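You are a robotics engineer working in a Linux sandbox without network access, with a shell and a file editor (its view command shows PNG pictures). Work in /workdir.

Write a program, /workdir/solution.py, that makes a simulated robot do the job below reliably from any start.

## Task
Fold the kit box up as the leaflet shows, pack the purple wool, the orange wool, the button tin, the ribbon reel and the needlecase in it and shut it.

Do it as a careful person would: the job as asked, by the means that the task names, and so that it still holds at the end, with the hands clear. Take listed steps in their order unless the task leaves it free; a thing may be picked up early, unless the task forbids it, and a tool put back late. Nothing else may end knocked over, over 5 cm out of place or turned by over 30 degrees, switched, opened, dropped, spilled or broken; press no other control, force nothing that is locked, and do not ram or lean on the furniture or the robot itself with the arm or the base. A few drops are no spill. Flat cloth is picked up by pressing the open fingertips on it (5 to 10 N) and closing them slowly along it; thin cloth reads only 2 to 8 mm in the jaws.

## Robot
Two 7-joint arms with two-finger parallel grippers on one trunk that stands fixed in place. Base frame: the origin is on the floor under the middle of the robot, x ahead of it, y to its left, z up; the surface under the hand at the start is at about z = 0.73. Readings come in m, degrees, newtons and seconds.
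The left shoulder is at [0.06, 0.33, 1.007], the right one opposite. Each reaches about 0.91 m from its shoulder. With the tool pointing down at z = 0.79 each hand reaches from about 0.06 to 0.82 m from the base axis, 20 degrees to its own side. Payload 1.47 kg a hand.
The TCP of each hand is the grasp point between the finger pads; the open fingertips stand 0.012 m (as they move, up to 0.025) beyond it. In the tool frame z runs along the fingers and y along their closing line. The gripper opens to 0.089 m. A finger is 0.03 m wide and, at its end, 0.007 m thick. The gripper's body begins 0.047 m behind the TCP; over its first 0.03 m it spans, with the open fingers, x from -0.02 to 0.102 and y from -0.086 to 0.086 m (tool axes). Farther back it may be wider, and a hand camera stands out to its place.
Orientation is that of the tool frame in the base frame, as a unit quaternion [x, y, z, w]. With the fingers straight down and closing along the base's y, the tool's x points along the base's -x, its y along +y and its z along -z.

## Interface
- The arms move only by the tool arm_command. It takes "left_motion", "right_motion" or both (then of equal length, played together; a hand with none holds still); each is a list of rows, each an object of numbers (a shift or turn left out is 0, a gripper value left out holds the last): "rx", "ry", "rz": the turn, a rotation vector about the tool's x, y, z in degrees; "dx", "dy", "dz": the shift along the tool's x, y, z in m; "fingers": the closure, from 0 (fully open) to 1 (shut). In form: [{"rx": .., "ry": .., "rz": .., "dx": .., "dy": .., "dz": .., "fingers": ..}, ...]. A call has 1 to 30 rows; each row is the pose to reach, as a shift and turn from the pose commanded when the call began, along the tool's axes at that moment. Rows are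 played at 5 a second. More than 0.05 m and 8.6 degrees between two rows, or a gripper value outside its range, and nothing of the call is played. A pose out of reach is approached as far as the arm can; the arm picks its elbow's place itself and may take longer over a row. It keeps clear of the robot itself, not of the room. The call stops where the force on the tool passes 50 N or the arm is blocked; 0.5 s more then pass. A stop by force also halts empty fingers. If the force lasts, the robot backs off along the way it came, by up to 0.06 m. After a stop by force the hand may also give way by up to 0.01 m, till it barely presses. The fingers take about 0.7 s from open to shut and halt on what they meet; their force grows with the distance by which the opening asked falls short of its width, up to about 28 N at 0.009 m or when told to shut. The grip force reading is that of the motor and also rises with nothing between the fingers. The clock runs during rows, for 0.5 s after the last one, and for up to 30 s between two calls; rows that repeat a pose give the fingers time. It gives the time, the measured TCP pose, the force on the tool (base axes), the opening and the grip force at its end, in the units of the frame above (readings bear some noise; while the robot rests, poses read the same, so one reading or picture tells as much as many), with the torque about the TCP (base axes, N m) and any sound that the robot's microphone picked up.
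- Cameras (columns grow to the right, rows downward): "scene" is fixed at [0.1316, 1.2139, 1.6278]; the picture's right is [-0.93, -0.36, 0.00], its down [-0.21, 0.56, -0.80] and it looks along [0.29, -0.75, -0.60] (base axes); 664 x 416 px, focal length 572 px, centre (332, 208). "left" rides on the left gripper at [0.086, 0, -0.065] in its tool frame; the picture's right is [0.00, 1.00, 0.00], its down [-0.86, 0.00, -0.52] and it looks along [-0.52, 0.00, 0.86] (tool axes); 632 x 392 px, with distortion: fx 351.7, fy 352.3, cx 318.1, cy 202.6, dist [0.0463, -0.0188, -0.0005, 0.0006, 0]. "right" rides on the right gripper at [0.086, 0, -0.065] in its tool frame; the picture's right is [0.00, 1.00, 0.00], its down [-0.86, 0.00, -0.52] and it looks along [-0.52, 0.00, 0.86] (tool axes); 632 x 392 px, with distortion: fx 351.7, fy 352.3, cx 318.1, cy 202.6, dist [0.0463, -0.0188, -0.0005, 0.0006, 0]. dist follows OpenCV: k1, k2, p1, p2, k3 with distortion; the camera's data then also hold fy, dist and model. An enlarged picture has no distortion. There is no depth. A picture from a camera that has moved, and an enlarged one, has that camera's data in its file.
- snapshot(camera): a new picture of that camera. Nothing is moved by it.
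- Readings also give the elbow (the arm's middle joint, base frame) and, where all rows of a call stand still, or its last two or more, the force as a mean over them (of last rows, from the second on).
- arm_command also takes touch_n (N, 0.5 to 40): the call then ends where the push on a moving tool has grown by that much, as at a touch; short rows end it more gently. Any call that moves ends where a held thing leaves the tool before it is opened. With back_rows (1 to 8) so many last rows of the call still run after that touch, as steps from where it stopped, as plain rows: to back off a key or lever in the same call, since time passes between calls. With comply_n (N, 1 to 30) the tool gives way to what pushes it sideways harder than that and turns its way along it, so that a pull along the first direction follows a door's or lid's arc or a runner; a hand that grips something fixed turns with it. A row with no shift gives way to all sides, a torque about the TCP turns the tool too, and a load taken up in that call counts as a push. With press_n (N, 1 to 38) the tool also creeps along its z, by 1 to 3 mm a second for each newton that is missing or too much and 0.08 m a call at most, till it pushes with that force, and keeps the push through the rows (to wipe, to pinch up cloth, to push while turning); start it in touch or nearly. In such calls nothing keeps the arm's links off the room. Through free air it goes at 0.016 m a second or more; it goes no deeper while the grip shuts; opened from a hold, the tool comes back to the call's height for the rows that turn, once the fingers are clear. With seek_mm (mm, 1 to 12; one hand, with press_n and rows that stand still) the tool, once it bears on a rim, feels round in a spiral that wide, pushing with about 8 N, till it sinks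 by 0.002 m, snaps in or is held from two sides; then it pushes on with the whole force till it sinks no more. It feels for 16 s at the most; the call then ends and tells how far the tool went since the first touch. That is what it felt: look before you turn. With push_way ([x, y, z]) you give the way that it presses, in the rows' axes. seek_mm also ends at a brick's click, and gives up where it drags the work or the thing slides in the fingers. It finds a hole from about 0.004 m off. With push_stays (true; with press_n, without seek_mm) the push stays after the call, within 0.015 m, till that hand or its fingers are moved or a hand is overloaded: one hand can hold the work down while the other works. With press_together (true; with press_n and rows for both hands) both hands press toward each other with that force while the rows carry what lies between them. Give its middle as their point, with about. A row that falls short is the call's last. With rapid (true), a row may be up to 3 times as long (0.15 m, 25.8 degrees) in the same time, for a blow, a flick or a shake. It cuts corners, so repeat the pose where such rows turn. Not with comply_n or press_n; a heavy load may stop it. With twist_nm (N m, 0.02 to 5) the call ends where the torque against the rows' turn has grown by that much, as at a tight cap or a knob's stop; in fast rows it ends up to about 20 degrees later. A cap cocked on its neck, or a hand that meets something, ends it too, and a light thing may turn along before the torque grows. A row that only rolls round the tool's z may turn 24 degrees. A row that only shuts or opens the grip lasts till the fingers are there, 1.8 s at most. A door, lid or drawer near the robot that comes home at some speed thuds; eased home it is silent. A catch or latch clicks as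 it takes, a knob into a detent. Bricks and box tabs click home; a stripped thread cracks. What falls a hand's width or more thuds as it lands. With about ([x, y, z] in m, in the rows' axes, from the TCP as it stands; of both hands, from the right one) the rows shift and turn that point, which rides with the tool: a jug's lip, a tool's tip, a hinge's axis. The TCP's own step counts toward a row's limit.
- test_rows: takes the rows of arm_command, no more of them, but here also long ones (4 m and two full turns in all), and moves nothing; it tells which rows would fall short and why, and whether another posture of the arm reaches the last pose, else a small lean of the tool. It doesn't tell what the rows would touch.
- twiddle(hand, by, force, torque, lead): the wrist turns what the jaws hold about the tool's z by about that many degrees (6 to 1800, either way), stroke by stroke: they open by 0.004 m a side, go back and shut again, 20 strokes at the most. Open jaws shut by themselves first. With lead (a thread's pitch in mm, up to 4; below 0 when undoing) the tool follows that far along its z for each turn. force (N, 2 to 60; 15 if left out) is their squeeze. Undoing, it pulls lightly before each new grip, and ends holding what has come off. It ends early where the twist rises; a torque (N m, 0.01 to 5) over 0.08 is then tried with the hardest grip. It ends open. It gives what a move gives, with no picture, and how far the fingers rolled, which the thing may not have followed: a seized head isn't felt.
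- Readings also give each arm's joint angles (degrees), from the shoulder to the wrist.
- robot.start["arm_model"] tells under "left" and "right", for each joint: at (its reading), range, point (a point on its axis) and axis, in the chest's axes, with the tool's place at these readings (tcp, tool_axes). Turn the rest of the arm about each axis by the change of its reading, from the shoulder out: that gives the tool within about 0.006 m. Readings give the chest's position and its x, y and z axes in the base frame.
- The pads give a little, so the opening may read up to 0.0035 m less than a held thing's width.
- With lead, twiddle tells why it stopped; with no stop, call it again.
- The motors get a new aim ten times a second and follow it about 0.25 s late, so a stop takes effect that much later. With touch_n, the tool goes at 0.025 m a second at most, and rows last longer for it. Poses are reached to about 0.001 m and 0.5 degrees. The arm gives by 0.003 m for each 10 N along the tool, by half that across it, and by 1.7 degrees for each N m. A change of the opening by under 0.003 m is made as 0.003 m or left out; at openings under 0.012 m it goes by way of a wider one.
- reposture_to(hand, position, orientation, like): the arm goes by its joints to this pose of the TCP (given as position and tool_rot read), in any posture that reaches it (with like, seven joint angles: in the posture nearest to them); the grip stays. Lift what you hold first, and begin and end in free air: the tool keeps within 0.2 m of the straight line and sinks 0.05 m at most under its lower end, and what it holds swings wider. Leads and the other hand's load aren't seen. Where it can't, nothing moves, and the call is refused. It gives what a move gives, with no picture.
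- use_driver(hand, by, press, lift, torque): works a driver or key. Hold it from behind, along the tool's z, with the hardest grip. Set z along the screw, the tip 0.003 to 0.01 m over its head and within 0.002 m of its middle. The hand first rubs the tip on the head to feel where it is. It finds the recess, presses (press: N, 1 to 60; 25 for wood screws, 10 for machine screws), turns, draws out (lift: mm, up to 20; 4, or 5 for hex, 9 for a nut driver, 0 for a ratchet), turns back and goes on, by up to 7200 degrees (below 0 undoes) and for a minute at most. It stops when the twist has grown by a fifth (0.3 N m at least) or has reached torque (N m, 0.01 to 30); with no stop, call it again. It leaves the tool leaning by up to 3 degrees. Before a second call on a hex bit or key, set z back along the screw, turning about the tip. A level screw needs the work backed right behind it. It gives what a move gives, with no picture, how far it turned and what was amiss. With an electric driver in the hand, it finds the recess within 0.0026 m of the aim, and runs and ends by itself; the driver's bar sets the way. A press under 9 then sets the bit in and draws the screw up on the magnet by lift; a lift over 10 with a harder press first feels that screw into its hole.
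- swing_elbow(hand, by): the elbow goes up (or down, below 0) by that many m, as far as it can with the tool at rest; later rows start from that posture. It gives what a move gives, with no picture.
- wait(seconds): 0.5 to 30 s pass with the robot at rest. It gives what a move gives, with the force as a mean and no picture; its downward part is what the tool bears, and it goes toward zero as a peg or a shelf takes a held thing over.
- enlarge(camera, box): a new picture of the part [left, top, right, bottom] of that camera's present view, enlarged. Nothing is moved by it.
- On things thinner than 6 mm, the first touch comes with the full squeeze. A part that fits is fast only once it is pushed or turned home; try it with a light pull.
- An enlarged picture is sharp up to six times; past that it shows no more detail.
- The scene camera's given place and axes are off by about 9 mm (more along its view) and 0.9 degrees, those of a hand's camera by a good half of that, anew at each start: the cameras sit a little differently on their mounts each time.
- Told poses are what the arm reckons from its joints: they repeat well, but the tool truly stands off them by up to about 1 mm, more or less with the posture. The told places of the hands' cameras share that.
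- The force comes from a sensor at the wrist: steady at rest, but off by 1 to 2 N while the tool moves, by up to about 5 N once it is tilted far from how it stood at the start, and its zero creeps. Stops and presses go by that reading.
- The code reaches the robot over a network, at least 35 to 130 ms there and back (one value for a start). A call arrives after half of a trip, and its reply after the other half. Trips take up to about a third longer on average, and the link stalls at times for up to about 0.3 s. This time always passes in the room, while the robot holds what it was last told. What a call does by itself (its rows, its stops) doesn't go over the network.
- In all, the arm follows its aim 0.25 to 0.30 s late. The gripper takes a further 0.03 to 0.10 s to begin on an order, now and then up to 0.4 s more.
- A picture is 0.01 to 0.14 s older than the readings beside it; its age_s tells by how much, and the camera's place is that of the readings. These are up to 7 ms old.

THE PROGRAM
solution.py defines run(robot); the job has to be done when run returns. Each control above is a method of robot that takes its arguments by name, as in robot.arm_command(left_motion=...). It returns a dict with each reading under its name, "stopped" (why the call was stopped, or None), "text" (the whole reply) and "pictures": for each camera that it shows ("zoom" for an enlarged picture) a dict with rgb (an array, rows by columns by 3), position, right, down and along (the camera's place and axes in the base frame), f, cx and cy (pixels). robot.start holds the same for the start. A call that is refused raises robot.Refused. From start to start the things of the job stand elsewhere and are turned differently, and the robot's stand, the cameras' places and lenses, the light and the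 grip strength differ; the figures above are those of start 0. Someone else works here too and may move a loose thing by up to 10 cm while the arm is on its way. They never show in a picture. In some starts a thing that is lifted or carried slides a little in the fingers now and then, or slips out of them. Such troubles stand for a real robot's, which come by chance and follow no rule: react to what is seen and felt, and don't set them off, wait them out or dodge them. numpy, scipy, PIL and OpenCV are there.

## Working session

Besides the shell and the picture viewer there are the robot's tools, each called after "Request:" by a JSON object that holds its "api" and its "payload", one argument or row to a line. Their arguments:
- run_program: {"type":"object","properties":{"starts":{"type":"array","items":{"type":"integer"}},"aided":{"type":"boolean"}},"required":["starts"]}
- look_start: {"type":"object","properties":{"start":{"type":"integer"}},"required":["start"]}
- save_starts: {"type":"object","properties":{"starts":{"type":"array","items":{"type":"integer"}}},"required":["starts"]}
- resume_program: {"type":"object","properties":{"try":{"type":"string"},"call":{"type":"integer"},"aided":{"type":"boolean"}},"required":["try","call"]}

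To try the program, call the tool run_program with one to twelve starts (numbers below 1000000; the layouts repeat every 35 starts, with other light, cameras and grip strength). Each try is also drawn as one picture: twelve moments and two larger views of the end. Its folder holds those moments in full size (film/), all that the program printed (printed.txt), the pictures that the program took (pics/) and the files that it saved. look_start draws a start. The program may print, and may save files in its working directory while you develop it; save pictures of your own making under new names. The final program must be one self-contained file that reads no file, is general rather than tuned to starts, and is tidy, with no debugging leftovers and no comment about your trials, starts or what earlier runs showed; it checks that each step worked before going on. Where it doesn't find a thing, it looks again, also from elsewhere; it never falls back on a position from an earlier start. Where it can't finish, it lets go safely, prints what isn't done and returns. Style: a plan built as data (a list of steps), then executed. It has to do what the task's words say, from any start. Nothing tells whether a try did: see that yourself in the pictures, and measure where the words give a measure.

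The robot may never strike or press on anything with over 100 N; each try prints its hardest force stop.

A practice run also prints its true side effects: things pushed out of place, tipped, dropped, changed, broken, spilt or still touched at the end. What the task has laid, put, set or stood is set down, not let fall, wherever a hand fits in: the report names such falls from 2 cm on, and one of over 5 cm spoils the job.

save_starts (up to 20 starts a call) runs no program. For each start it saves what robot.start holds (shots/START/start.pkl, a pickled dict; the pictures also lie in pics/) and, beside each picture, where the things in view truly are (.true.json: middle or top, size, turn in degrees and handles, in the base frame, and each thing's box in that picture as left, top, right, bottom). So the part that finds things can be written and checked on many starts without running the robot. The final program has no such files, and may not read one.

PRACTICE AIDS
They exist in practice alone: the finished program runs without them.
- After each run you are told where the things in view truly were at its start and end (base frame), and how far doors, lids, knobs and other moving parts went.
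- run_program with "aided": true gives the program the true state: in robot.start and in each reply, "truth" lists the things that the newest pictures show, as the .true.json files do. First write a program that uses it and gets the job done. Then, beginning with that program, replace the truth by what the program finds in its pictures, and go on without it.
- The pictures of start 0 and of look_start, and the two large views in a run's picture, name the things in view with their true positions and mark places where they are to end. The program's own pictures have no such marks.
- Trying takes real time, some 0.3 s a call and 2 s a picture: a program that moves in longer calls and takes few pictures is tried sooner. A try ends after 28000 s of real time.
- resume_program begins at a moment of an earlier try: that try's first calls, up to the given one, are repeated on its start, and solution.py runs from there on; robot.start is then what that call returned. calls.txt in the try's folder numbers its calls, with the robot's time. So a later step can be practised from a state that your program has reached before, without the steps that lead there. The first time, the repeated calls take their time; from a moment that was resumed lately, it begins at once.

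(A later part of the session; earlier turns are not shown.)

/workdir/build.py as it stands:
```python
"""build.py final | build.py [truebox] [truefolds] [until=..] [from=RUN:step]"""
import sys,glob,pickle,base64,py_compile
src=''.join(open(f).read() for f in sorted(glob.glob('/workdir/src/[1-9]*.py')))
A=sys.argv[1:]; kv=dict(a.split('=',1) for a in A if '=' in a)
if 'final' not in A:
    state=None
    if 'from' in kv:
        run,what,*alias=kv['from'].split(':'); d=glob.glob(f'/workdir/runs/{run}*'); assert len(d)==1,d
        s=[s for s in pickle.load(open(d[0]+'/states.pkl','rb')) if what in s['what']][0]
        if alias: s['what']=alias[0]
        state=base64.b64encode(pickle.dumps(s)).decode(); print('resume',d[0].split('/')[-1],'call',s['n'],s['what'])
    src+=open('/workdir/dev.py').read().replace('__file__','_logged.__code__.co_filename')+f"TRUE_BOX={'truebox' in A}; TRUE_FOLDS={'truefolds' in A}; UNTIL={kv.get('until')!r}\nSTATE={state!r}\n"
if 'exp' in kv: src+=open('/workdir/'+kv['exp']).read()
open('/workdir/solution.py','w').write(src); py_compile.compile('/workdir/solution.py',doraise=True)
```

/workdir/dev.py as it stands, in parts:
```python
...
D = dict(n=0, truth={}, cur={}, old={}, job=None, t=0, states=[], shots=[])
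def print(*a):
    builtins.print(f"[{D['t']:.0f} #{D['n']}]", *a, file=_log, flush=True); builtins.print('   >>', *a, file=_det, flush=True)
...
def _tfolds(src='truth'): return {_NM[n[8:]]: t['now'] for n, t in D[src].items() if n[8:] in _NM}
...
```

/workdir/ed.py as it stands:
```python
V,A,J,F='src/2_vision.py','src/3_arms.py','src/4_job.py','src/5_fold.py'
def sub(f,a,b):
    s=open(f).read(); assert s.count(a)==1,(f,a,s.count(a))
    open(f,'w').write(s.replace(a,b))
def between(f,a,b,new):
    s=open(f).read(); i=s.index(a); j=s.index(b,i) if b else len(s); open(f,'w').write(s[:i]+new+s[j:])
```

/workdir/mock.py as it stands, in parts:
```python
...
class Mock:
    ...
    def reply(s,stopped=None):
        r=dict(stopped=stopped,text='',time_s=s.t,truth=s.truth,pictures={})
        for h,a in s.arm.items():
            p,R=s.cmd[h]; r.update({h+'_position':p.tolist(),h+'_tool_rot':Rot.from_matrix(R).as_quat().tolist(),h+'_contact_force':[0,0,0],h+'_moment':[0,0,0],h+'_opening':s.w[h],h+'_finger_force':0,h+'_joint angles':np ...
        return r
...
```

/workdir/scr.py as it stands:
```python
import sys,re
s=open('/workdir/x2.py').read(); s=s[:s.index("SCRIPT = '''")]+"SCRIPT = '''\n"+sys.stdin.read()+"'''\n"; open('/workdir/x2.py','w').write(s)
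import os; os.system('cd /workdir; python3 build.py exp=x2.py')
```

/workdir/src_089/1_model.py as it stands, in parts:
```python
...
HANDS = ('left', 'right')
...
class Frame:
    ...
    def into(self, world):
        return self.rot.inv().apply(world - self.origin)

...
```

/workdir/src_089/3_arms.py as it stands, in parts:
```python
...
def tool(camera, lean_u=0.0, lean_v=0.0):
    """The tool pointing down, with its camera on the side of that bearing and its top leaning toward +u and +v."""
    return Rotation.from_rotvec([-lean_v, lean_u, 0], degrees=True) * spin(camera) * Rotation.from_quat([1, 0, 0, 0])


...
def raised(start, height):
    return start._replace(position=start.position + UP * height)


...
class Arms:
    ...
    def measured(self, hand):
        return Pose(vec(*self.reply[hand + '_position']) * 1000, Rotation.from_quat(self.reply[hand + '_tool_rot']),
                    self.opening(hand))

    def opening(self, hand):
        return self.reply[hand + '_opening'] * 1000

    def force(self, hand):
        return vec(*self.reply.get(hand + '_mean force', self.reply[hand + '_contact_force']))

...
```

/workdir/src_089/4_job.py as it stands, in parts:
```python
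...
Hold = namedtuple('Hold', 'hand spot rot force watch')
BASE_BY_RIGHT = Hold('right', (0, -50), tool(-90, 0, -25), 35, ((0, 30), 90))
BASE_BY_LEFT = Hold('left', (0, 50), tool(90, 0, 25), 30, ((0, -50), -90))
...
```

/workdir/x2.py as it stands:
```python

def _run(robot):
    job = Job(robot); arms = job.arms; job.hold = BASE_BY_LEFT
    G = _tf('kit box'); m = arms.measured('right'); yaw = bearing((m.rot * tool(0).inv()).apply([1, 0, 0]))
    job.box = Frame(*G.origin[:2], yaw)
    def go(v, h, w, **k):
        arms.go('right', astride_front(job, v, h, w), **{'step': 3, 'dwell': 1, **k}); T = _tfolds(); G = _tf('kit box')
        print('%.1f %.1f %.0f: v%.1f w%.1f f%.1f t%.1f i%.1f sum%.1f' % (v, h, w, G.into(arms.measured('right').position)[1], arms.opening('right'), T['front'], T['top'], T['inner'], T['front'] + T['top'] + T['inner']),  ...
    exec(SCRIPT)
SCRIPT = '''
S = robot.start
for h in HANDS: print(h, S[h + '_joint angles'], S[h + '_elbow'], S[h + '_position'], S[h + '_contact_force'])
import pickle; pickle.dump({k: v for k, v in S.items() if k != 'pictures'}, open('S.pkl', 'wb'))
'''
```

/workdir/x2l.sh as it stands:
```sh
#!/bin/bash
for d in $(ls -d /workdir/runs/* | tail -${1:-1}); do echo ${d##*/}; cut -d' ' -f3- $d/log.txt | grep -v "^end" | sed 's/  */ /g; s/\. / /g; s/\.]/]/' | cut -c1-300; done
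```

Request:
{"api": "resume_program", "payload": {
  "try": "089_start6879",
  "call": 104,
  "aided": true
}}

```text
start 6879: the program ran to its end; ended at 169 s after 0 calls; force stops 0; side effects: kit box is still touched; kit box right side is still touched; picture: runs/105_start6879/film.png
truly, at the start (base frame, m): kit box middle [0.526, 0.259, 0.731], turned 8.0 degrees; purple wool middle [0.467, -0.004, 0.739], turned 75.0 degrees; kit box inside top [0.526, 0.26, 0.733], turned 8.0 degrees; orange wool middle [0.84, 0.013, 0.739], turned 111.0 degrees; button tin middle [0.598, -0.074, 0.739], turned -17.0 degrees; ribbon reel middle [0.805, -0.08, 0.738], turned -172.0 degrees; needlecase middle [0.491, -0.108, 0.738], turned 74.0 degrees; kit box left side middle [0.406, 0.242, 0.731], turned to 0.0 degrees (shut 90.0, open 0.0); kit box left front ear middle [0.421, 0.141, 0.731], turned to -0.0 degrees (shut 90.0, open 0.0); kit box front wall middle [0.54, 0.158, 0.731], turned to -0.0 degrees (shut 90.0, open 0.0); kit box wall top middle [0.544, 0.131, 0.731], turned to -0.0 degrees (shut 90.0, open 0.0); kit box left back ear middle [0.393, 0.342, 0.731], turned to 0.0 degrees (shut 90.0, open 0.0); kit box inner wall middle [0.548, 0.104, 0.731], turned to -0.0 degrees (shut 90.0, open 0.0); kit box back wall middle [0.512, 0.359, 0.731], turned to -0.0 degrees (shut 90.0, open 0.0); kit box right side middle [0.646, 0.275, 0.731], turned to 0.0 degrees (shut 90.0, open 0.0); kit box right front ear middle [0.66, 0.174, 0.731], turned to -0.0 degrees (shut 90.0, open 0.0)
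truly, at the end (base frame, m): kit box middle [0.484, 0.168, 0.731], turned -2.0 degrees; purple wool middle [0.401, -0.085, 0.739], turned 71.0 degrees; kit box inside top [0.484, 0.17, 0.733], turned -2.0 degrees; orange wool middle [0.84, 0.013, 0.739], turned 111.0 degrees; button tin middle [0.583, -0.098, 0.739], turned -20.0 degrees; ribbon reel middle [0.805, -0.08, 0.738], turned -172.0 degrees; needlecase middle [0.491, -0.108, 0.738], turned 74.0 degrees; kit box right side middle [0.557, 0.166, 0.74], turned to 160.9 degrees (shut 90.0, open 0.0); kit box front wall middle [0.48, 0.067, 0.731], turned to 0.0 degrees (shut 90.0, open 0.0); kit box wall top middle [0.479, 0.039, 0.732], turned to -0.0 degrees (shut 90.0, open 0.0); kit box right front ear middle [0.563, 0.086, 0.767], turned to -78.1 degrees (shut 90.0, open 0.0); kit box right back ear middle [0.569, 0.244, 0.765], turned to -78.0 degrees (shut 90.0, open 0.0); kit box back wall middle [0.488, 0.27, 0.731], turned to 0.1 degrees (shut 90.0, open 0.0); kit box inner wall middle [0.478, 0.012, 0.732], turned to 0.0 degrees (shut 90.0, open 0.0); kit box left side middle [0.363, 0.173, 0.731], turned to 0.0 degrees (shut 90.0, open 0.0); kit box left front ear middle [0.359, 0.071, 0.732], turned to 0.0 degrees (shut 90.0, open 0.0)
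truly, parts that move: kit box left side turns from 90 (shut) to 0 (open) degrees: 0 at the start, 0 to 0 on the way, 0 at the end; kit box left front ear turns from 90 (shut) to 0 (open) degrees: -0 at the start, -0 to -0 on the way, 0 at the end; kit box front wall turns from 90 (shut) to 0 (open) degrees: -0 at the start, -0 to -0 on the way, 0 at the end; kit box wall top turns from 90 (shut) to 0 (open) degrees: -0 at the start, -0 to -0 on the way, -0 at the end; kit box left back ear turns from 90 (shut) to 0 (open) degrees: 0 at the start, 0 to 0 on the way, 0 at the end; kit box inner wall turns from 90 (shut) to 0 (open) degrees: -0 at the start, -0 to -0 on the way, 0 at the end; kit box back wall turns from 90 (shut) to 0 (open) degrees: -0 at the start, -0 to 0.1 on the way, 0.1 at the end; kit box right side turns from 90 (shut) to 0 (open) degrees: 0 at the start, 0 to 160.9 on the way, 160.9 at the end
```

```bash
cd /workdir; ./x2l.sh; ls runs/105*/ runs/105*/film; grep -v ">>" runs/090_start6493/detail.txt | sed -n 105,112p | cut -c1-150
```

```text
105_start6879
left [-106.5, -40.3, 125.4, 123.1, 52.4, 42.2, 71.6] [0.1611, 0.1379, 1.2111] [0.5151, 0.1675, 0.7491] [25.9, -0.7, 22.0]
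right [82.3, 48.2, -45.3, 104.0, 80.6, 44.7, 81.1] [0.1301, -0.094, 1.1751] [0.4824, 0.1216, 0.7601] [-9.2, -3.6, 38.4]
runs/105_start6879/:
S.pkl
calls.txt
detail.txt
film
film.png
log.txt
printed.txt
solution.py

runs/105_start6879/film:
00_0s.png
01_10s.png
02_28s.png
03_39s.png
04_59s.png
05_72s.png
06_89s.png
07_101s.png
08_121s.png
09_135s.png
10_160s.png
11_169s.png
#105 170.7 press:501<catch_edge:992 L(10 0 0) w81.6 R(-1 -1 34) @-1.8,-0.6 T0.9
#106 174.3 lift_edge:1011<raise_side:1034 L(8 1 7) w82.0 R(-1 -1 34) s+=59
#107 177.2 bend_over:1024<raise_side:1035 L(10 -0 13) w81.6 R(-4 -1 34) s+=139 e+-=-8 e++=-8
#108 183.0 press:501<bend_over:1026 L(19 0 23) w86.8 R(-5 -2 35) s+=161 e+-=-78 e++=-78 KIT[484 169 1 y-2 t0]
#109 185.4 bend_over:1027<raise_side:1035 w80.8 R(-3 -2 35) s+=92 e++=-42 e+-=-42
#110 187.3 rise:506<travel:524 w80.8 R(-3 -2 35)
#111 188.9 travel:525<look_at_box:580 w86.8 R(-3 -2 34)
#112 188.9 look:442<look_at_box:581
```

```bash
cd /workdir; python3 scr.py <<'E'
ml = arms.measured('left'); print(G.into(ml.position).round(1), (G.rot.inv() * ml.rot * tool(90).inv()).as_rotvec(degrees=True).round(1), G.into(m.position).round(1), (G.rot.inv() * m.rot * tool(-90).inv()).as_rotvec(degrees=True).round(1))
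arms.aim['left'] = ml._replace(opening=80)
def step(d):
    a = arms.aim['left']; arms.go('left', a._replace(position=a.position + G.rot.apply(d)), dwell=2)
    print(d, G.into(arms.measured('left').position).round(0), 'L', G.rot.inv().apply(arms.force('left')).round(0), 'R', G.rot.inv().apply(arms.force('right')).round(0))
try:
    for k in range(6): step((3, 0, 6))
    for k in range(8):
        step((0, -2.5, 0))
        if G.rot.inv().apply(arms.force('right'))[1] < -9: break
except Trouble as t: print(t)
E
```

```text
(no output)
```

Request:
{"api": "resume_program", "payload": {
  "try": "089_start6879",
  "call": 104,
  "aided": true
}}

```text
start 6879: the program ran to its end; ended at 169 s after 0 calls; force stops 0; side effects: kit box is still touched; kit box right side is still touched; picture: runs/106_start6879/film.png
truly, at the start (base frame, m): kit box middle [0.526, 0.259, 0.731], turned 8.0 degrees; purple wool middle [0.467, -0.004, 0.739], turned 75.0 degrees; kit box inside top [0.526, 0.26, 0.733], turned 8.0 degrees; orange wool middle [0.84, 0.013, 0.739], turned 111.0 degrees; button tin middle [0.598, -0.074, 0.739], turned -17.0 degrees; ribbon reel middle [0.805, -0.08, 0.738], turned -172.0 degrees; needlecase middle [0.491, -0.108, 0.738], turned 74.0 degrees; kit box left side middle [0.406, 0.242, 0.731], turned to 0.0 degrees (shut 90.0, open 0.0); kit box left front ear middle [0.421, 0.141, 0.731], turned to -0.0 degrees (shut 90.0, open 0.0); kit box front wall middle [0.54, 0.158, 0.731], turned to -0.0 degrees (shut 90.0, open 0.0); kit box wall top middle [0.544, 0.131, 0.731], turned to -0.0 degrees (shut 90.0, open 0.0); kit box left back ear middle [0.393, 0.342, 0.731], turned to 0.0 degrees (shut 90.0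, open 0.0); kit box inner wall middle [0.548, 0.104, 0.731], turned to -0.0 degrees (shut 90.0, open 0.0); kit box back wall middle [0.512, 0.359, 0.731], turned to -0.0 degrees (shut 90.0, open 0.0); kit box right side middle [0.646, 0.275, 0.731], turned to 0.0 degrees (shut 90.0, open 0.0); kit box right front ear middle [0.66, 0.174, 0.731], turned to -0.0 degrees (shut 90.0, open 0.0)
truly, at the end (base frame, m): kit box middle [0.484, 0.168, 0.731], turned -2.0 degrees; purple wool middle [0.401, -0.085, 0.739], turned 71.0 degrees; kit box inside top [0.484, 0.17, 0.733], turned -2.0 degrees; orange wool middle [0.84, 0.013, 0.739], turned 111.0 degrees; ribbon reel middle [0.805, -0.08, 0.738], turned -172.0 degrees; needlecase middle [0.491, -0.108, 0.738], turned 74.0 degrees; kit box right side middle [0.557, 0.166, 0.74], turned to 160.9 degrees (shut 90.0, open 0.0); kit box front wall middle [0.48, 0.067, 0.731], turned to 0.0 degrees (shut 90.0, open 0.0); kit box wall top middle [0.479, 0.039, 0.732], turned to -0.0 degrees (shut 90.0, open 0.0); kit box right front ear middle [0.563, 0.086, 0.767], turned to -78.1 degrees (shut 90.0, open 0.0); kit box right back ear middle [0.569, 0.244, 0.765], turned to -78.0 degrees (shut 90.0, open 0.0); kit box back wall middle [0.488, 0.27, 0.731], turned to 0.1 degrees (shut 90.0, open 0.0); kit box inner wall middle [0.478, 0.012, 0.732], turned to 0.0 degrees (shut 90.0, open 0.0); kit box left side middle [0.363, 0.173, 0.731], turned to 0.0 degrees (shut 90.0, open 0.0); kit box left front ear middle [0.359, 0.071, 0.732], turned to 0.0 degrees (shut 90.0, open 0.0); kit box left back ear middle [0.367, 0.274, 0.731], turned to 0.1 degrees (shut 90.0, open 0.0)
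truly, parts that move: kit box left side turns from 90 (shut) to 0 (open) degrees: 0 at the start, 0 to 0 on the way, 0 at the end; kit box left front ear turns from 90 (shut) to 0 (open) degrees: -0 at the start, -0 to -0 on the way, 0 at the end; kit box front wall turns from 90 (shut) to 0 (open) degrees: -0 at the start, -0 to -0 on the way, 0 at the end; kit box wall top turns from 90 (shut) to 0 (open) degrees: -0 at the start, -0 to -0 on the way, -0 at the end; kit box left back ear turns from 90 (shut) to 0 (open) degrees: 0 at the start, 0 to 0.1 on the way, 0.1 at the end; kit box inner wall turns from 90 (shut) to 0 (open) degrees: -0 at the start, -0 to -0 on the way, 0 at the end; kit box back wall turns from 90 (shut) to 0 (open) degrees: -0 at the start, -0 to 0.1 on the way, 0.1 at the end; kit box right side turns from 90 (shut) to 0 (open) degrees: 0 at the start, 0 to 160.9 on the way, 160.9 at the end
```

```bash
cd /workdir; ./x2l.sh
```

```text
106_start6879
[31.1 0.6 19.1] [-0.9 -1.2 0.1] [ 0 -46.4 30.1] [25.4 -1.6 0.3]
Traceback (most recent call last):
File "solution.py", line 1452, in run
 try: _run(robot)
 ~~~~^^^^^^^
File "solution.py", line 1466, in _run
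 exec(SCRIPT)
 ~~~~^^^^^^^^
File "<string>", line 8, in <module>
File "<string>", line 5, in step
'arms' is not defined Did you mean: 'Arms'?
```

```bash
cd /workdir; sed -i 's/exec(SCRIPT)/exec(SCRIPT, {**globals(), **locals()})/' x2.py; python3 build.py exp=x2.py
```

```text
(no output)
```

Request:
{"api": "resume_program", "payload": {
  "try": "089_start6879",
  "call": 104,
  "aided": true
}}

```text
start 6879: the program ran to its end; ended at 186 s after 14 calls; force stops 0; side effects: kit box is still touched; kit box right side is still touched; picture: runs/107_start6879/film.png
truly, at the start (base frame, m): kit box middle [0.526, 0.259, 0.731], turned 8.0 degrees; purple wool middle [0.467, -0.004, 0.739], turned 75.0 degrees; kit box inside top [0.526, 0.26, 0.733], turned 8.0 degrees; orange wool middle [0.84, 0.013, 0.739], turned 111.0 degrees; button tin middle [0.598, -0.074, 0.739], turned -17.0 degrees; ribbon reel middle [0.805, -0.08, 0.738], turned -172.0 degrees; needlecase middle [0.491, -0.108, 0.738], turned 74.0 degrees; kit box left side middle [0.406, 0.242, 0.731], turned to 0.0 degrees (shut 90.0, open 0.0); kit box left front ear middle [0.421, 0.141, 0.731], turned to -0.0 degrees (shut 90.0, open 0.0); kit box front wall middle [0.54, 0.158, 0.731], turned to -0.0 degrees (shut 90.0, open 0.0); kit box wall top middle [0.544, 0.131, 0.731], turned to -0.0 degrees (shut 90.0, open 0.0); kit box left back ear middle [0.393, 0.342, 0.731], turned to 0.0 degrees (shut 90.0, open 0.0); kit box inner wall middle [0.548, 0.104, 0.731], turned to -0.0 degrees (shut 90.0, open 0.0); kit box back wall middle [0.512, 0.359, 0.731], turned to -0.0 degrees (shut 90.0, open 0.0); kit box right side middle [0.646, 0.275, 0.731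], turned to 0.0 degrees (shut 90.0, open 0.0); kit box right front ear middle [0.66, 0.174, 0.731], turned to -0.0 degrees (shut 90.0, open 0.0)
truly, at the end (base frame, m): kit box middle [0.483, 0.168, 0.731], turned -2.0 degrees; purple wool middle [0.401, -0.085, 0.739], turned 71.0 degrees; kit box inside top [0.483, 0.17, 0.733], turned -2.0 degrees; orange wool middle [0.84, 0.013, 0.739], turned 111.0 degrees; ribbon reel middle [0.805, -0.08, 0.738], turned -172.0 degrees; needlecase middle [0.491, -0.108, 0.738], turned 74.0 degrees; kit box right side middle [0.561, 0.166, 0.747], turned to 140.3 degrees (shut 90.0, open 0.0); kit box front wall middle [0.48, 0.067, 0.732], turned to 0.1 degrees (shut 90.0, open 0.0); kit box wall top middle [0.479, 0.039, 0.732], turned to -0.0 degrees (shut 90.0, open 0.0); kit box right front ear middle [0.57, 0.07, 0.762], turned to -42.6 degrees (shut 90.0, open 0.0); kit box inner wall middle [0.478, 0.012, 0.732], turned to 0.0 degrees (shut 90.0, open 0.0); kit box right back ear middle [0.576, 0.259, 0.761], turned to -42.6 degrees (shut 90.0, open 0.0); kit box back wall middle [0.487, 0.27, 0.732], turned to 0.1 degrees (shut 90.0, open 0.0); kit box left side middle [0.362, 0.173, 0.732], turned to 0.0 degrees (shut 90.0, open 0.0); kit box left front ear middle [0.359, 0.07, 0.732], turned to 0.0 degrees (shut 90.0, open 0.0); kit box left back ear middle [0.366, 0.273, 0.732], turned to 0.1 degrees (shut 90.0, open 0.0)
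truly, parts that move: kit box left side turns from 90 (shut) to 0 (open) degrees: 0 at the start, 0 to 0 on the way, 0 at the end; kit box left front ear turns from 90 (shut) to 0 (open) degrees: -0 at the start, -0 to -0 on the way, 0 at the end; kit box front wall turns from 90 (shut) to 0 (open) degrees: -0 at the start, -0 to 0.1 on the way, 0.1 at the end; kit box wall top turns from 90 (shut) to 0 (open) degrees: -0 at the start, -0 to -0 on the way, -0 at the end; kit box left back ear turns from 90 (shut) to 0 (open) degrees: 0 at the start, 0 to 0.1 on the way, 0.1 at the end; kit box inner wall turns from 90 (shut) to 0 (open) degrees: -0 at the start, -0 to -0 on the way, 0 at the end; kit box back wall turns from 90 (shut) to 0 (open) degrees: -0 at the start, -0 to 0.1 on the way, 0.1 at the end; kit box right side turns from 90 (shut) to 0 (open) degrees: 0 at the start, 0 to 160.9 on the way, 140.3 at the end
```

```bash
cd /workdir; ./x2l.sh
```

```text
107_start6879
[31.1 0.6 19.1] [-0.9 -1.2 0.1] [ 0 -46.4 30.1] [25.4 -1.6 0.3]
(3, 0, 6) [31 1 19] L [23 0 14.] R [-8 -4 37.]
(3, 0, 6) [30 1 22] L [18 0 9.] R [-7 -3 37.]
(3, 0, 6) [29 1 24] L [13 1 5.] R [-6 -2 35.]
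(3, 0, 6) [29 1 27] L [ 9 -0 2.] R [-6 -2 35.]
(3, 0, 6) [30 1 32] L [4 1 1.] R [-5 -1 35.]
(3, 0, 6) [32 0 37] L [1 0 2.] R [-3 -1 35.]
(0, -2.5, 0) [32 -2 38] L [2 2 2.] R [-3 -1 35.]
(0, -2.5, 0) [32 -3 37] L [3 3 1.] R [-4 -1 35.]
(0, -2.5, 0) [32 -4 37] L [2 5 1.] R [-4 -2 35.]
(0, -2.5, 0) [32 -5 37] L [3 7 1.] R [-4 -2 35.]
(0, -2.5, 0) [32 -6 37] L [3 9 1.] R [-4 -3 34.]
(0, -2.5, 0) [32 -8 36] L [ 2 12 1.] R [-5 -4 34.]
(0, -2.5, 0) [32 -8 36] L [ 2 13 -0.] R [-5 -4 34.]
(0, -2.5, 0) [ 32 -10 36] L [ 3 15 -1.] R [-5 -5 34.]
```

```bash
cd /workdir; python3 scr.py <<'E'
S = robot.start; print(S['stopped'])
for h in HANDS: print(h, S[h + '_joint angles'], S[h + '_elbow'], G.into(arms.measured(h).position).round(0), S[h + '_contact_force'])
for c, p in S['pictures'].items(): cv2.imwrite(f'my_{c}.png', p['rgb'][:, :, ::-1])
E
```

```text
(no output)
```

Request:
{"api": "resume_program", "payload": {
  "try": "089_start6879",
  "call": 105,
  "aided": true
}}

```text
start 6879: the program ran to its end; ended at 170 s after 0 calls; force stops 1, the hardest at 50 N; side effects: kit box is still touched; kit box right side is still touched; picture: runs/108_start6879/film.png
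truly, at the start (base frame, m): kit box middle [0.526, 0.259, 0.731], turned 8.0 degrees; purple wool middle [0.467, -0.004, 0.739], turned 75.0 degrees; kit box inside top [0.526, 0.26, 0.733], turned 8.0 degrees; orange wool middle [0.84, 0.013, 0.739], turned 111.0 degrees; button tin middle [0.598, -0.074, 0.739], turned -17.0 degrees; ribbon reel middle [0.805, -0.08, 0.738], turned -172.0 degrees; needlecase middle [0.491, -0.108, 0.738], turned 74.0 degrees; kit box left side middle [0.406, 0.242, 0.731], turned to 0.0 degrees (shut 90.0, open 0.0); kit box left front ear middle [0.421, 0.141, 0.731], turned to -0.0 degrees (shut 90.0, open 0.0); kit box front wall middle [0.54, 0.158, 0.731], turned to -0.0 degrees (shut 90.0, open 0.0); kit box wall top middle [0.544, 0.131, 0.731], turned to -0.0 degrees (shut 90.0, open 0.0); kit box left back ear middle [0.393, 0.342, 0.731], turned to 0.0 degrees (shut 90.0, open 0.0); kit box inner wall middle [0.548, 0.104, 0.731], turned to -0.0 degrees (shut 90.0, open 0.0); kit box back wall middle [0.512, 0.359, 0.731], turned to -0.0 degrees (shut 90.0, open 0.0); kit box right side middle [0.646, 0.275, 0.731], turned to 0.0 degrees (shut 90.0, open 0.0); kit box right front ear middle [0.66, 0.174, 0.731], turned to -0.0 degrees (shut 90.0, open 0.0)
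truly, at the end (base frame, m): kit box middle [0.481, 0.169, 0.731], turned -2.0 degrees; purple wool middle [0.401, -0.085, 0.739], turned 71.0 degrees; kit box inside top [0.481, 0.17, 0.733], turned -2.0 degrees; orange wool middle [0.84, 0.013, 0.739], turned 111.0 degrees; ribbon reel middle [0.805, -0.08, 0.738], turned -172.0 degrees; needlecase middle [0.491, -0.108, 0.738], turned 74.0 degrees; kit box right side middle [0.554, 0.167, 0.741], turned to 156.5 degrees (shut 90.0, open 0.0); kit box front wall middle [0.478, 0.068, 0.732], turned to 0.5 degrees (shut 90.0, open 0.0); kit box wall top middle [0.477, 0.04, 0.732], turned to -0.1 degrees (shut 90.0, open 0.0); kit box right front ear middle [0.563, 0.082, 0.766], turned to -67.8 degrees (shut 90.0, open 0.0); kit box right back ear middle [0.567, 0.25, 0.765], turned to -67.7 degrees (shut 90.0, open 0.0); kit box back wall middle [0.483, 0.27, 0.732], turned to 0.6 degrees (shut 90.0, open 0.0); kit box inner wall middle [0.476, 0.012, 0.732], turned to -0.0 degrees (shut 90.0, open 0.0); kit box left side middle [0.359, 0.172, 0.732], turned to 0.3 degrees (shut 90.0, open 0.0); kit box left front ear middle [0.357, 0.07, 0.732], turned to -0.0 degrees (shut 90.0, open 0.0); kit box left back ear middle [0.362, 0.273, 0.732], turned to 0.5 degrees (shut 90.0, open 0.0)
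truly, parts that move: kit box left side turns from 90 (shut) to 0 (open) degrees: 0 at the start, 0 to 0.3 on the way, 0.3 at the end; kit box left front ear turns from 90 (shut) to 0 (open) degrees: -0 at the start, -0 to -0 on the way, -0 at the end; kit box front wall turns from 90 (shut) to 0 (open) degrees: -0 at the start, -0 to 0.5 on the way, 0.5 at the end; kit box wall top turns from 90 (shut) to 0 (open) degrees: -0 at the start, -0.1 to -0 on the way, -0.1 at the end; kit box left back ear turns from 90 (shut) to 0 (open) degrees: 0 at the start, 0 to 0.5 on the way, 0.5 at the end; kit box inner wall turns from 90 (shut) to 0 (open) degrees: -0 at the start, -0 to -0 on the way, -0 at the end; kit box back wall turns from 90 (shut) to 0 (open) degrees: -0 at the start, -0 to 0.6 on the way, 0.6 at the end; kit box right side turns from 90 (shut) to 0 (open) degrees: 0 at the start, 0 to 160.9 on the way, 156.5 at the end
```

```bash
cd /workdir; ./x2l.sh; d=$(ls -d runs/* | tail -1); ls $d; python3 - <<E
import cv2,glob,numpy as np
ims=[cv2.resize(cv2.imread(f),(632,392)) for f in sorted(glob.glob('$d/my_*.png'))]
cv2.imwrite('pics/m.png',np.hstack(ims))
E
```

```text
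108_start6879
stopped in row 3 (right hand): the force on the tool passed its limit at 50 N (the readings are from after the stop) (hand on the other arm); the commanded pose is now the measured one
left [-105.8, -40.5, 124.7, 123.0, 52.0, 42.4, 72.0] [0.1599, 0.1369, 1.2099] [36 0 21] [1.9, -0.2, 4.2]
right [82.1, 47.7, -44.9, 104.3, 80.6, 44.2, 80.7] [0.13, -0.096, 1.1769] [ 3 -47 31] [-1.4, -0.3, 4.8]
calls.txt
detail.txt
film
film.png
log.txt
printed.txt
solution.pyTraceback (most recent call last):
  File "<stdin>", line 3, in <module>
    return _nx.concatenate(arrs, 1, dtype=dtype, casting=casting)
           ~~~~~~~~~~~~~~~^^^^^^^^^^^^^^^^^^^^^^^^^^^^^^^^^^^^^^^
ValueError: need at least one array to concatenate
```

```bash
cd /workdir; python3 - <<'E'
from ed import *
sub(J, "BASE_BY_RIGHT = Hold('right', (0, -50), tool(-90, 0, -25), 35,", "BASE_BY_RIGHT = Hold('right', (0, -53), tool(-90, 0, -30), 35,")
L=[l.split() for l in open('runs/089_start6879/calls.txt')]
print(' '.join(f"{l[0]}{ {'snapshot':'S','reposture_to':'R'}.get(l[3],'a')}{float(l[1]):.0f}" for l in L[420:]))
E
ls runs/089_start6879/pics/*.png | tail -42 | sed 's/.*\///' | tr '\n' ' '; cat src/2_vision.py | sed -n 120,217p
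```

```text
421S762 422a763 423a766 424a768 425a769 426a773 427a774 428a776 429a780 430a781 431a784 432a785 433a786 434S786 435a788 436a789 437S789 438R794 439a795 440S795 441S795 442a796 443R798 444a799 445S799 446R802 447a803 448S803 449a805 450a808 451a810 452a812 453a813 454a815 455a817 456a818 457a820 458S820 459a821 460a824 461a826 462a827 463a831 464a832 465a834 466a836 467a838 468R842 469a843 470a846 471a847 472a848 473a850 474a851 475a852 476a853 477a854 478R857 479a858 480S858 481R862 482a863 483S863 484S864 485a864 486a867 487a869 488a870 489a874 490a875 491a877 492a879 493a881 494R884 495a886 496a888 497a890 498a891 499a892 500a894 501a895 502a896 503a897 504R900 505a901 506S902 507R905 508a907 509S907 510S907 511a908 512a911 513a913 514a914 515a919 516a920 517a922 518a924 519a926 520R930 521a932 522a935 523a937 524a938 525a940 526a941 527a942 528a943 529a944 530R947 531a948 532S948 533R952 534a953 535S953 536S954 537a954 538a957 539a959 540a960 541a964 542a965 543a967 544a971 545a972 546a974 547a975 548a977 549S977 550a978 551a979 552S980 553R984 554a986 555S986 556S986 557a987 558a990 559a992 560a993 561a998 562a999 563a1000 564a1004 565a1006 566a1007 567a1008 568a1010 569S1010 570a1012 571S1012 572a1013 573S1013 574R1017 575a1020 576a1021 577a1023 578a1026 579a1032 580a1033 581a1035 582a1037 583a1039 584a1041 585a1045 586a1049 587a1051 588a1056 589a1058 590a1060 591a1062 592a1063 593a1065 594S1065 595a1067 596R1070 597a1071
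369_left.png 382_left.png 390_left.png 401_left.png 408_right.png 411_right.png 412_right.png 426_right.png 429_right.png 432_right.png 433_right.png 437_right.png 441_right.png 453_right.png 467_right.png 470_right.png 473_right.png 474_right.png 487_right.png 491_right.png 494_right.png 495_right.png 499_right.png 502_right.png 512_right.png 535_right.png 538_right.png 539_right.png 562_right.png 565_right.png 566_right.png 589_right.png 592_right.png 593_right.png 607_right.png 610_right.png 613_right.png 614_right.png 627_right.png 629_right.png 631_right.png 653_right.png 
def likeliest_fold(shot, frame, folds, name, angles=range(-45, 130, 3)):
    """The angle of one crease at which the box's outline meets most edges in the picture."""
    def score(angle):
        parts = silhouette(shot, layout(frame, {**folds, name: angle}))
        heights = [edges(shot, pixels, normals, 3)[1] for _, _, pixels, normals in parts]
        return sum(np.where(h == 0, 0, np.clip(h - 0.1, -0.1, 0.1)).sum() for h in heights)
    return float(max(angles, key=score))


def search(shot, frame, folds, reach, turns):
    """The place within reach of frame, turned by one of turns, where the box's outline fits best."""
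    pitch, half, ways = 4, 400, ((1, 0), (0, 1))
    pixels = shot.project(grid(frame.origin, half + reach, pitch, 0))
    seen = cv2.erode(np.uint8(sample(shot.lit, pixels) > 0.99), np.ones((3, 3)))
    warmth = sample(cv2.blur(shot.warmth, (3, 3)), pixels)
    slopes = [np.clip(cv2.Sobel(warmth, cv2.CV_32F, *way) / 4, -0.12, 0.12) * seen for way in ways]
    eye = shot.position - frame.origin
    best = (-np.inf, frame)
    for turn in turns:
        places = layout(Frame(*frame.origin[:2], frame.yaw + turn), folds)
        solids = [put(places[name], solid(name)) - frame.origin for name in PANELS]
        cast = [eye + (points - eye) * eye[2] / np.maximum(eye[2] - points[:, 2:], 20) for points in solids]
        mask = paint((2 * half // pitch + 1,) * 2, [(points[:, :2] + half) / pitch for points in cast])
        mask = cv2.GaussianBlur(mask.astype(np.float32), (0, 0), 1.0)
        score = sum(cv2.matchTemplate(slope, cv2.Sobel(mask, cv2.CV_32F, *way), cv2.TM_CCORR)
                    for slope, way in zip(slopes, ways))
        _, top, _, at = cv2.minMaxLoc(score)
        if top > best[0]:
            best = (top, Frame(*(frame.origin[:2] + vec(*at) * pitch - reach), frame.yaw + turn))
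    return best[1]


def find_label(shot, points, pitch):
    """The tin's label: a pale disc with print on it, paler than the rim round it."""
    pixels = shot.project(points)
    light = cv2.GaussianBlur(sample(shot.light, pixels), (0, 0), 0.7 / pitch)
    seen = sample(shot.lit, pixels)

    def ring(image, radius):
        return np.array([cv2.warpAffine(image, np.array([[1, 0, -radius * cos(a) / pitch],
                                                         [0, 1, -radius * sin(a) / pitch]]), image.shape[::-1])
                         for a in range(0, 360, 20)])

    def over_label(image):
        return cv2.blur(image, (int(26 / pitch) | 1,) * 2)

    step = ring(light, 18) - np.minimum(ring(light, 22), ring(light, 25))
    score = np.percentile(step, 20, axis=0) + 0.2 * step.mean(0)
    printed = np.sqrt(np.maximum(over_label(light * light) - over_label(light) ** 2, 0))
    colour = np.linalg.norm(over_label(sample(shot.tint, pixels)), axis=2)
    score *= (ring(seen, 26).min(0) > 0.99) & (colour < 0.3) & (printed > 0.03)
    _, top, _, (column, row) = cv2.minMaxLoc(score)
    if top < 0.25:
        return None
    peak = (score > 0.75 * top) & (np.linalg.norm(points - points[row, column], axis=2) < 6)
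    return Frame(*points[peak].mean(0)[:2], 0)


def find_thing(shot, name, middle, half, floor=0.0):
    """Where a thing lies, if the picture shows it whole within half of middle; the heading is its long way."""
    length, width, _, level, hue, strength, area = THINGS[name]
    pitch = 1.0 if half < 200 else 1.5
    points = grid(middle, half, pitch, floor + level)
    if hue is None:
        return find_label(shot, points, pitch)
    pixels = shot.project(points)
    tint = sample(cv2.blur(shot.tint, (3, 3)), pixels)
    hues = np.degrees(np.arctan2(tint[..., 1], tint[..., 0]))
    mask = np.uint8((np.abs(wrap(hues - hue)) < (40 if hue == 180 else 22)) & (np.linalg.norm(tint, axis=2) > strength))
    mask = cv2.morphologyEx(mask, cv2.MORPH_CLOSE, np.ones((3, 3)))
    blobs = cv2.findContours(mask, cv2.RETR_EXTERNAL, cv2.CHAIN_APPROX_NONE)[0]
    mask = cv2.morphologyEx(cv2.drawContours(mask, blobs, -1, 1, -1), cv2.MORPH_OPEN, np.ones((5, 5)))
    blobs = [cv2.convexHull(blob) for blob in cv2.findContours(mask, cv2.RETR_EXTERNAL, cv2.CHAIN_APPROX_NONE)[0]]
    blobs = [blob for blob in blobs if 0.6 < cv2.contourArea(blob) * pitch ** 2 / area < 1.8]
    if not blobs:
        return None
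    blob = max(blobs, key=cv2.contourArea)
    rim = pixels[blob[:, 0, 1], blob[:, 0, 0]]
    if rim.min() < 3 or (rim > np.subtract(shot.lit.shape[::-1], 4)).any() or blob.min() < 1 \
            or blob.max() > len(mask) - 2:
        return None
    (column, row), (along, across), heading = cv2.minAreaRect(blob)
    if 'wool' in name:
        inside = cv2.erode(paint(mask.shape, [blob[:, 0]]), np.ones((7, 7))) > 0
        light = sample(shot.light, pixels)
        dx, dy = (cv2.Sobel(light, cv2.CV_32F, *way)[inside] for way in ((1, 0), (0, 1)))
        along, across = (np.abs(dx * cos(a) + dy * sin(a)).mean() for a in (heading, heading + 90))
    x, y = points[0, 0, :2] + vec(column, row) * pitch
    return Frame(x, y, 0 if length == width else heading if along > across else heading + 90)


def bare_table(shot, spots, radius):
    """For each spot, whether the picture shows nothing but table within radius of it."""
    disc = np.array([(r * cos(a), r * sin(a), 0) for r in (radius, radius / 2) for a in range(0, 360, 20)])
    pixels = shot.project(spots[:, None] + disc)
    plain = np.linalg.norm(sample(cv2.blur(shot.tint, (7, 7)), pixels), axis=2) < 0.17
    return (plain & (sample(shot.lit, pixels) > 0.99)).all(1)
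```

```bash
cd /workdir; python3 - <<'E'
import cv2,numpy as np
d='runs/089_start6879/pics/'
ims=[cv2.imread(d+f'{n}_right.png') for n in (502,535,589,607)]
cv2.imwrite('pics/m.png',np.vstack([np.hstack(ims[:2]),np.hstack(ims[2:])]))
E
```

```text
(no output)
```

View /workdir/pics/m.png

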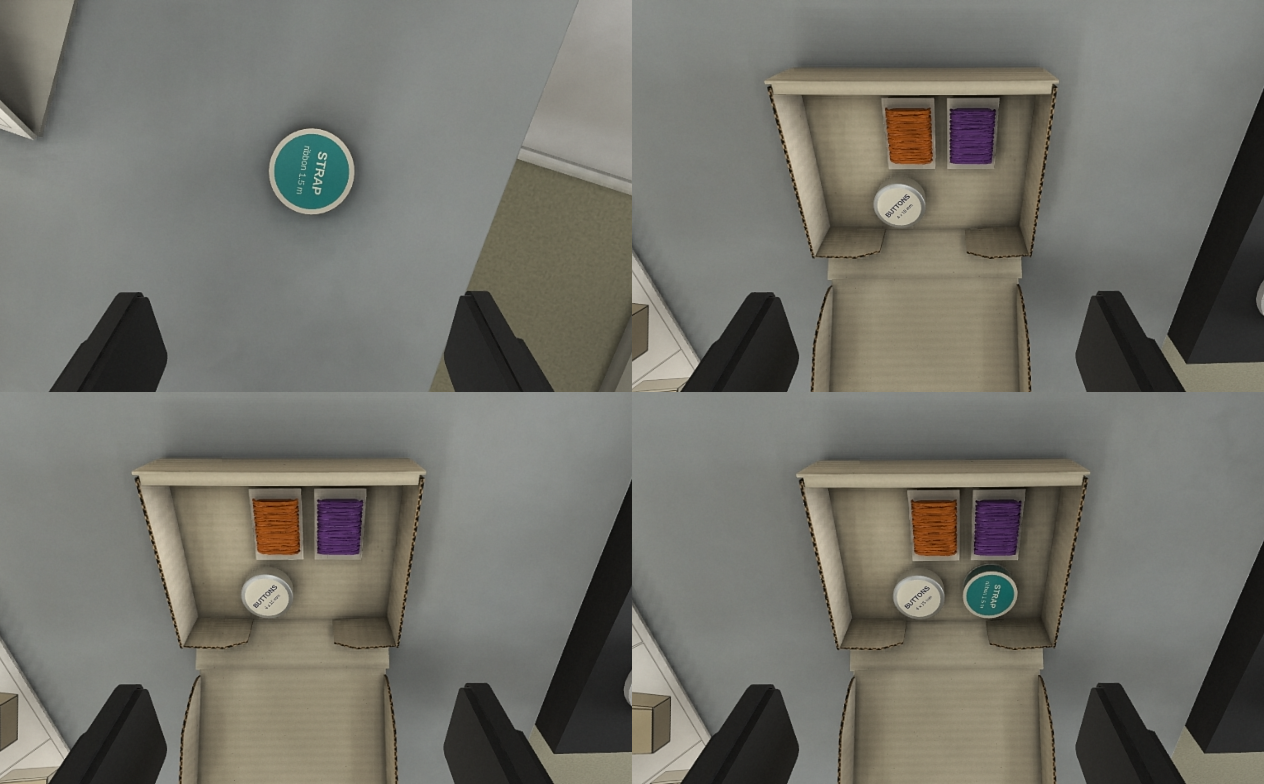

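```bash
cd /workdir; python3 scr.py <<'E'
arms.aim['right'] = m._replace(opening=40)
S = robot.start; print(S['right_joint angles'], S['right_elbow'], G.into(m.position).round(0), arms.opening('right'), arms.force('right'))
for k in range(3):
    t = arms.go('right', raised(m, -64)._replace(opening=40), step=4, touch=3)
    print(t, arms.reply['stopped'], G.into(arms.measured('right').position).round(0), G.rot.inv().apply(arms.force('right')).round(1), arms.reply['right_joint angles'])
    print(G.into(np.array(D['truth']['ribbon reel']['centre']) * 1000).round(0), {k: round(v) for k, v in _tfolds().items() if k[0] in ('ear', 'side')})
    if G.into(arms.measured('right').position)[2] < 36: break
E
```

```text
(no output)
```

Request:
{"api": "resume_program", "payload": {
  "try": "089_start6879",
  "call": 492,
  "aided": true
}}

```text
start 6879: the program ran to its end; ended at 882 s after 3 calls; force stops 1, the hardest at 50 N; side effects: kit reel is still touched; kit box left side is still touched; picture: runs/109_start6879/film.png
truly, at the start (base frame, m): kit box middle [0.526, 0.259, 0.731], turned 8.0 degrees; purple wool middle [0.467, -0.004, 0.739], turned 75.0 degrees; kit box inside top [0.526, 0.26, 0.733], turned 8.0 degrees; orange wool middle [0.84, 0.013, 0.739], turned 111.0 degrees; button tin middle [0.598, -0.074, 0.739], turned -17.0 degrees; ribbon reel middle [0.805, -0.08, 0.738], turned -172.0 degrees; needlecase middle [0.491, -0.108, 0.738], turned 74.0 degrees; kit box left side middle [0.406, 0.242, 0.731], turned to 0.0 degrees (shut 90.0, open 0.0); kit box left front ear middle [0.421, 0.141, 0.731], turned to -0.0 degrees (shut 90.0, open 0.0); kit box front wall middle [0.54, 0.158, 0.731], turned to -0.0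 degrees (shut 90.0, open 0.0); kit box wall top middle [0.544, 0.131, 0.731], turned to -0.0 degrees (shut 90.0, open 0.0); kit box left back ear middle [0.393, 0.342, 0.731], turned to 0.0 degrees (shut 90.0, open 0.0); kit box inner wall middle [0.548, 0.104, 0.731], turned to -0.0 degrees (shut 90.0, open 0.0); kit box back wall middle [0.512, 0.359, 0.731], turned to -0.0 degrees (shut 90.0, open 0.0); kit box right side middle [0.646, 0.275, 0.731], turned to 0.0 degrees (shut 90.0, open 0.0); kit box right front ear middle [0.66, 0.174, 0.731], turned to -0.0 degrees (shut 90.0, open 0.0)
truly, at the end (base frame, m): kit box middle [0.473, 0.168, 0.731], turned -3.0 degrees; purple wool middle [0.428, 0.144, 0.742], turned -93.0 degrees; kit box inside top [0.473, 0.17, 0.733], turned -3.0 degrees; orange wool middle [0.48, 0.141, 0.742], turned 87.0 degrees; button tin middle [0.497, 0.206, 0.742], turned -137.0 degrees; ribbon reel middle [0.414, 0.21, 0.777], turned 77.0 degrees; needlecase middle [0.491, -0.108, 0.738], turned 74.0 degrees; kit box left back ear middle [0.408, 0.247, 0.756], turned to 85.6 degrees (shut 90.0, open 0.0); kit box left side middle [0.377, 0.173, 0.756], turned to 89.7 degrees (shut 90.0, open 0.0); kit box back wall middle [0.478, 0.264, 0.747], turned to 38.0 degrees (shut 90.0, open 0.0); kit box left front ear middle [0.402, 0.098, 0.756], turned to 89.6 degrees (shut 90.0, open 0.0); kit box wall top middle [0.469, 0.095, 0.781], turned to 88.8 degrees (shut 90.0, open 0.0); kit box inner wall middle [0.469, 0.098, 0.757], turned to 90.3 degrees (shut 90.0, open 0.0); kit box left lid wing middle [0.39, 0.337, 0.821], turned to 90.1 degrees (shut 90.0, open 0.0); kit box front wall middle [0.469, 0.091, 0.756], turned to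 89.4 degrees (shut 90.0, open 0.0); kit box right back ear middle [0.546, 0.239, 0.756], turned to 87.3 degrees (shut 90.0, open 0.0)
truly, parts that move: kit box left side turns from 90 (shut) to 0 (open) degrees: 0 at the start, 0 to 160.9 on the way, 89.7 at the end; kit box left front ear turns from 90 (shut) to 0 (open) degrees: -0 at the start, -78.5 to 151.4 on the way, 89.6 at the end; kit box front wall turns from 90 (shut) to 0 (open) degrees: -0 at the start, -0 to 90.6 on the way, 89.4 at the end; kit box wall top turns from 90 (shut) to 0 (open) degrees: -0 at the start, -0.1 to 98.4 on the way, 88.8 at the end; kit box left back ear turns from 90 (shut) to 0 (open) degrees: 0 at the start, -78.4 to 149.7 on the way, 85.6 at the end; kit box inner wall turns from 90 (shut) to 0 (open) degrees: -0 at the start, -0 to 108.9 on the way, 90.3 at the end; kit box back wall turns from 90 (shut) to 0 (open) degrees: -0 at the start, -0 to 90.5 on the way, 38 at the end; kit box right side turns from 90 (shut) to 0 (open) degrees: 0 at the start, 0 to 160.9 on the way, 89.9 at the end
```

```bash
cd /workdir; ./x2l.sh; ls runs/089_start7266/pics/*right.png | sed 's/.*\///' | head -24 | tr '\n' ' '; cat sh_t.py | head -30; sed -n 1,45p src/2_vision.py
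```

```text
109_start6879
[67.0, 46.0, -14.4, 80.1, 12.7, 55.2, 142.6] [0.168, -0.109, 1.1739] [-60 39 65] 49.3 [ 0 -0.5 0.9]
True stopped in row 2 (right hand): the force on the tool changed by as much as was asked; the commanded pose now lies on the row's line, as far along as the tool got [-60 39 65] [-0.3 -0.1 0.5] [66.9, 46.0, -14.4, 80.1, 12.7, 55.2, 142.7]
[-61 40 47] {('ear', -1, 1): 86, ('side', -1): 90, ('ear', -1, -1): 90, ('ear', 1, 1): 87}
True stopped in row 2 (right hand): the force on the tool changed by as much as was asked; the commanded pose now lies on the row's line, as far along as the tool got [-60 39 65] [-0.2 -0.2 0.9] [66.9, 46.0, -14.4, 80.1, 12.7, 55.2, 142.7]
[-61 40 47] {('ear', -1, 1): 86, ('side', -1): 90, ('ear', -1, -1): 90, ('ear', 1, 1): 87}
True stopped in row 2 (right hand): the force on the tool changed by as much as was asked; the commanded pose now lies on the row's line, as far along as the tool got [-60 39 65] [ 0.2 -0.8 0.9] [66.9, 46.0, -14.3, 80.1, 12.7, 55.2, 142.7]
[-61 40 47] {('ear', -1, 1): 86, ('side', -1): 90, ('ear', -1, -1): 90, ('ear', 1, 1): 87}
000_right.png 026_right.png 030_right.png 045_right.png 049_right.png 051_right.png 053_right.png 059_right.png 063_right.png 065_right.png 068_right.png 074_right.png 104_right.png 107_right.png 111_right.png 175_right.png 186_right.png 196_right.png 215_right.png 366_right.png 369_right.png 370_right.png 374_right.png 377_right.png import sys,glob,json
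import numpy as np
from PIL import Image
exec(open('/workdir/solution.py').read())
def load(p,m):
    j=json.load(open(p[:-4]+'.json')); j['rgb']=np.array(Image.open(p).convert('RGB')); return Shot(j,m)
SH={n:90 for n in PANELS if n!='base'}
for d in sorted(sum((glob.glob(f'/workdir/runs/{a}*') for a in sys.argv[1:]),[])):
    ps=sorted(glob.glob(d+'/pics/*t.png'),key=lambda p:int(p.split('/')[-1].split('_')[0]))
    # the seven pictures at the work place: three right, then four left
    hs=''.join(p.split('_')[-1][0] for p in ps); k=hs.index('lrrrllll',4)+1
    mounts={h:np.zeros(6) for h in HANDS}
    shots=[load(p,mounts[p.split('_')[-1][:-4]]) for p in ps[k:k+7]]
    box=search(shots[0],WORK,{},40,range(-9,10,3))
    box,_,ag,vis=fit(shots,box,{},mounts=[mounts['right'],mounts['left']])
    out=[]
    for p in (ps[-1],ps[-2]):
        class J: pass
        job=J(); job.things={}; job.box=box; job.folds=dict(SH); shot=load(p,mounts['right']); ok=recognise(job,shot)
        n=sum(packed(job,name,shot) for name in THINGS); n2=sum(find_thing(shot,name,job.box.origin,150,CARD) is not None for name in THINGS)
        out.append(f"ok={ok:d} showing={n}/{n2} lid={likeliest_fold(shot,job.box,job.folds,'lid'):.0f} fit={job.folds['lid']:.0f}/{job.folds['back']:.0f}")
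    print(d.split('/')[-1],f'{ag/vis:.2f}',' | '.join(out))


# ---------------------------------------------------------------- seeing

class Shot:
    """A hand camera's picture without distortion; mount is that camera's shift and turn off its told place."""

    def __init__(self, picture, mount):
        self.lens = np.array([[picture['f'], 0, picture['cx']],
                              [0, picture.get('fy', picture['f']), picture['cy']], [0, 0, 1]], float)
        rgb = np.asarray(picture['rgb'], np.float32)
        self.rgb = cv2.undistort(rgb, self.lens, np.array(picture.get('dist', [0] * 5), float))
        self.position = np.array(picture['position']) * 1000
        self.axes = np.array([picture['right'], picture['down'], picture['along']], float).T
        self.mount = mount
        grey = self.rgb.mean(2)
        self.lit = cv2.erode(np.uint8(grey > 0.4 * np.median(grey)), np.ones((3, 3))).astype(np.float32)
        self.light = np.log(grey + 6)
        logs = np.log(self.rgb + 6)
        self.warmth = logs[..., 0] - logs[..., 2]
        self.cardness = self.warmth + 0.3 * self.light
        tint = logs[..., [0, 2]] - logs[..., 1:2]
        self.tint = tint - np.median(tint[self.lit > 0], 0)

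    def project(self, points):
        axes = self.axes @ Rotation.from_rotvec(self.mount[3:], degrees=True).as_matrix()
        seen = (points - self.position - self.axes @ self.mount[:3]) @ axes @ self.lens.T
        return seen[..., :2] / np.maximum(seen[..., 2:], 1.0)


def sample(image, pixels):
    pixels = pixels.astype(np.float32)
    return cv2.remap(image, pixels[..., 0], pixels[..., 1], cv2.INTER_LINEAR)


def grid(middle, half, pitch, height):
    """Points of a level square; columns run along x and rows along y."""
    steps = np.arange(-half, half + pitch / 2, pitch)
    x, y = np.meshgrid(middle[0] + steps, middle[1] + steps)
    return np.stack([x, y, np.full_like(x, TABLE + height)], -1)


def paint(shape, outlines):
    mask = np.zeros(shape, np.uint8)
    for corners in outlines:
```

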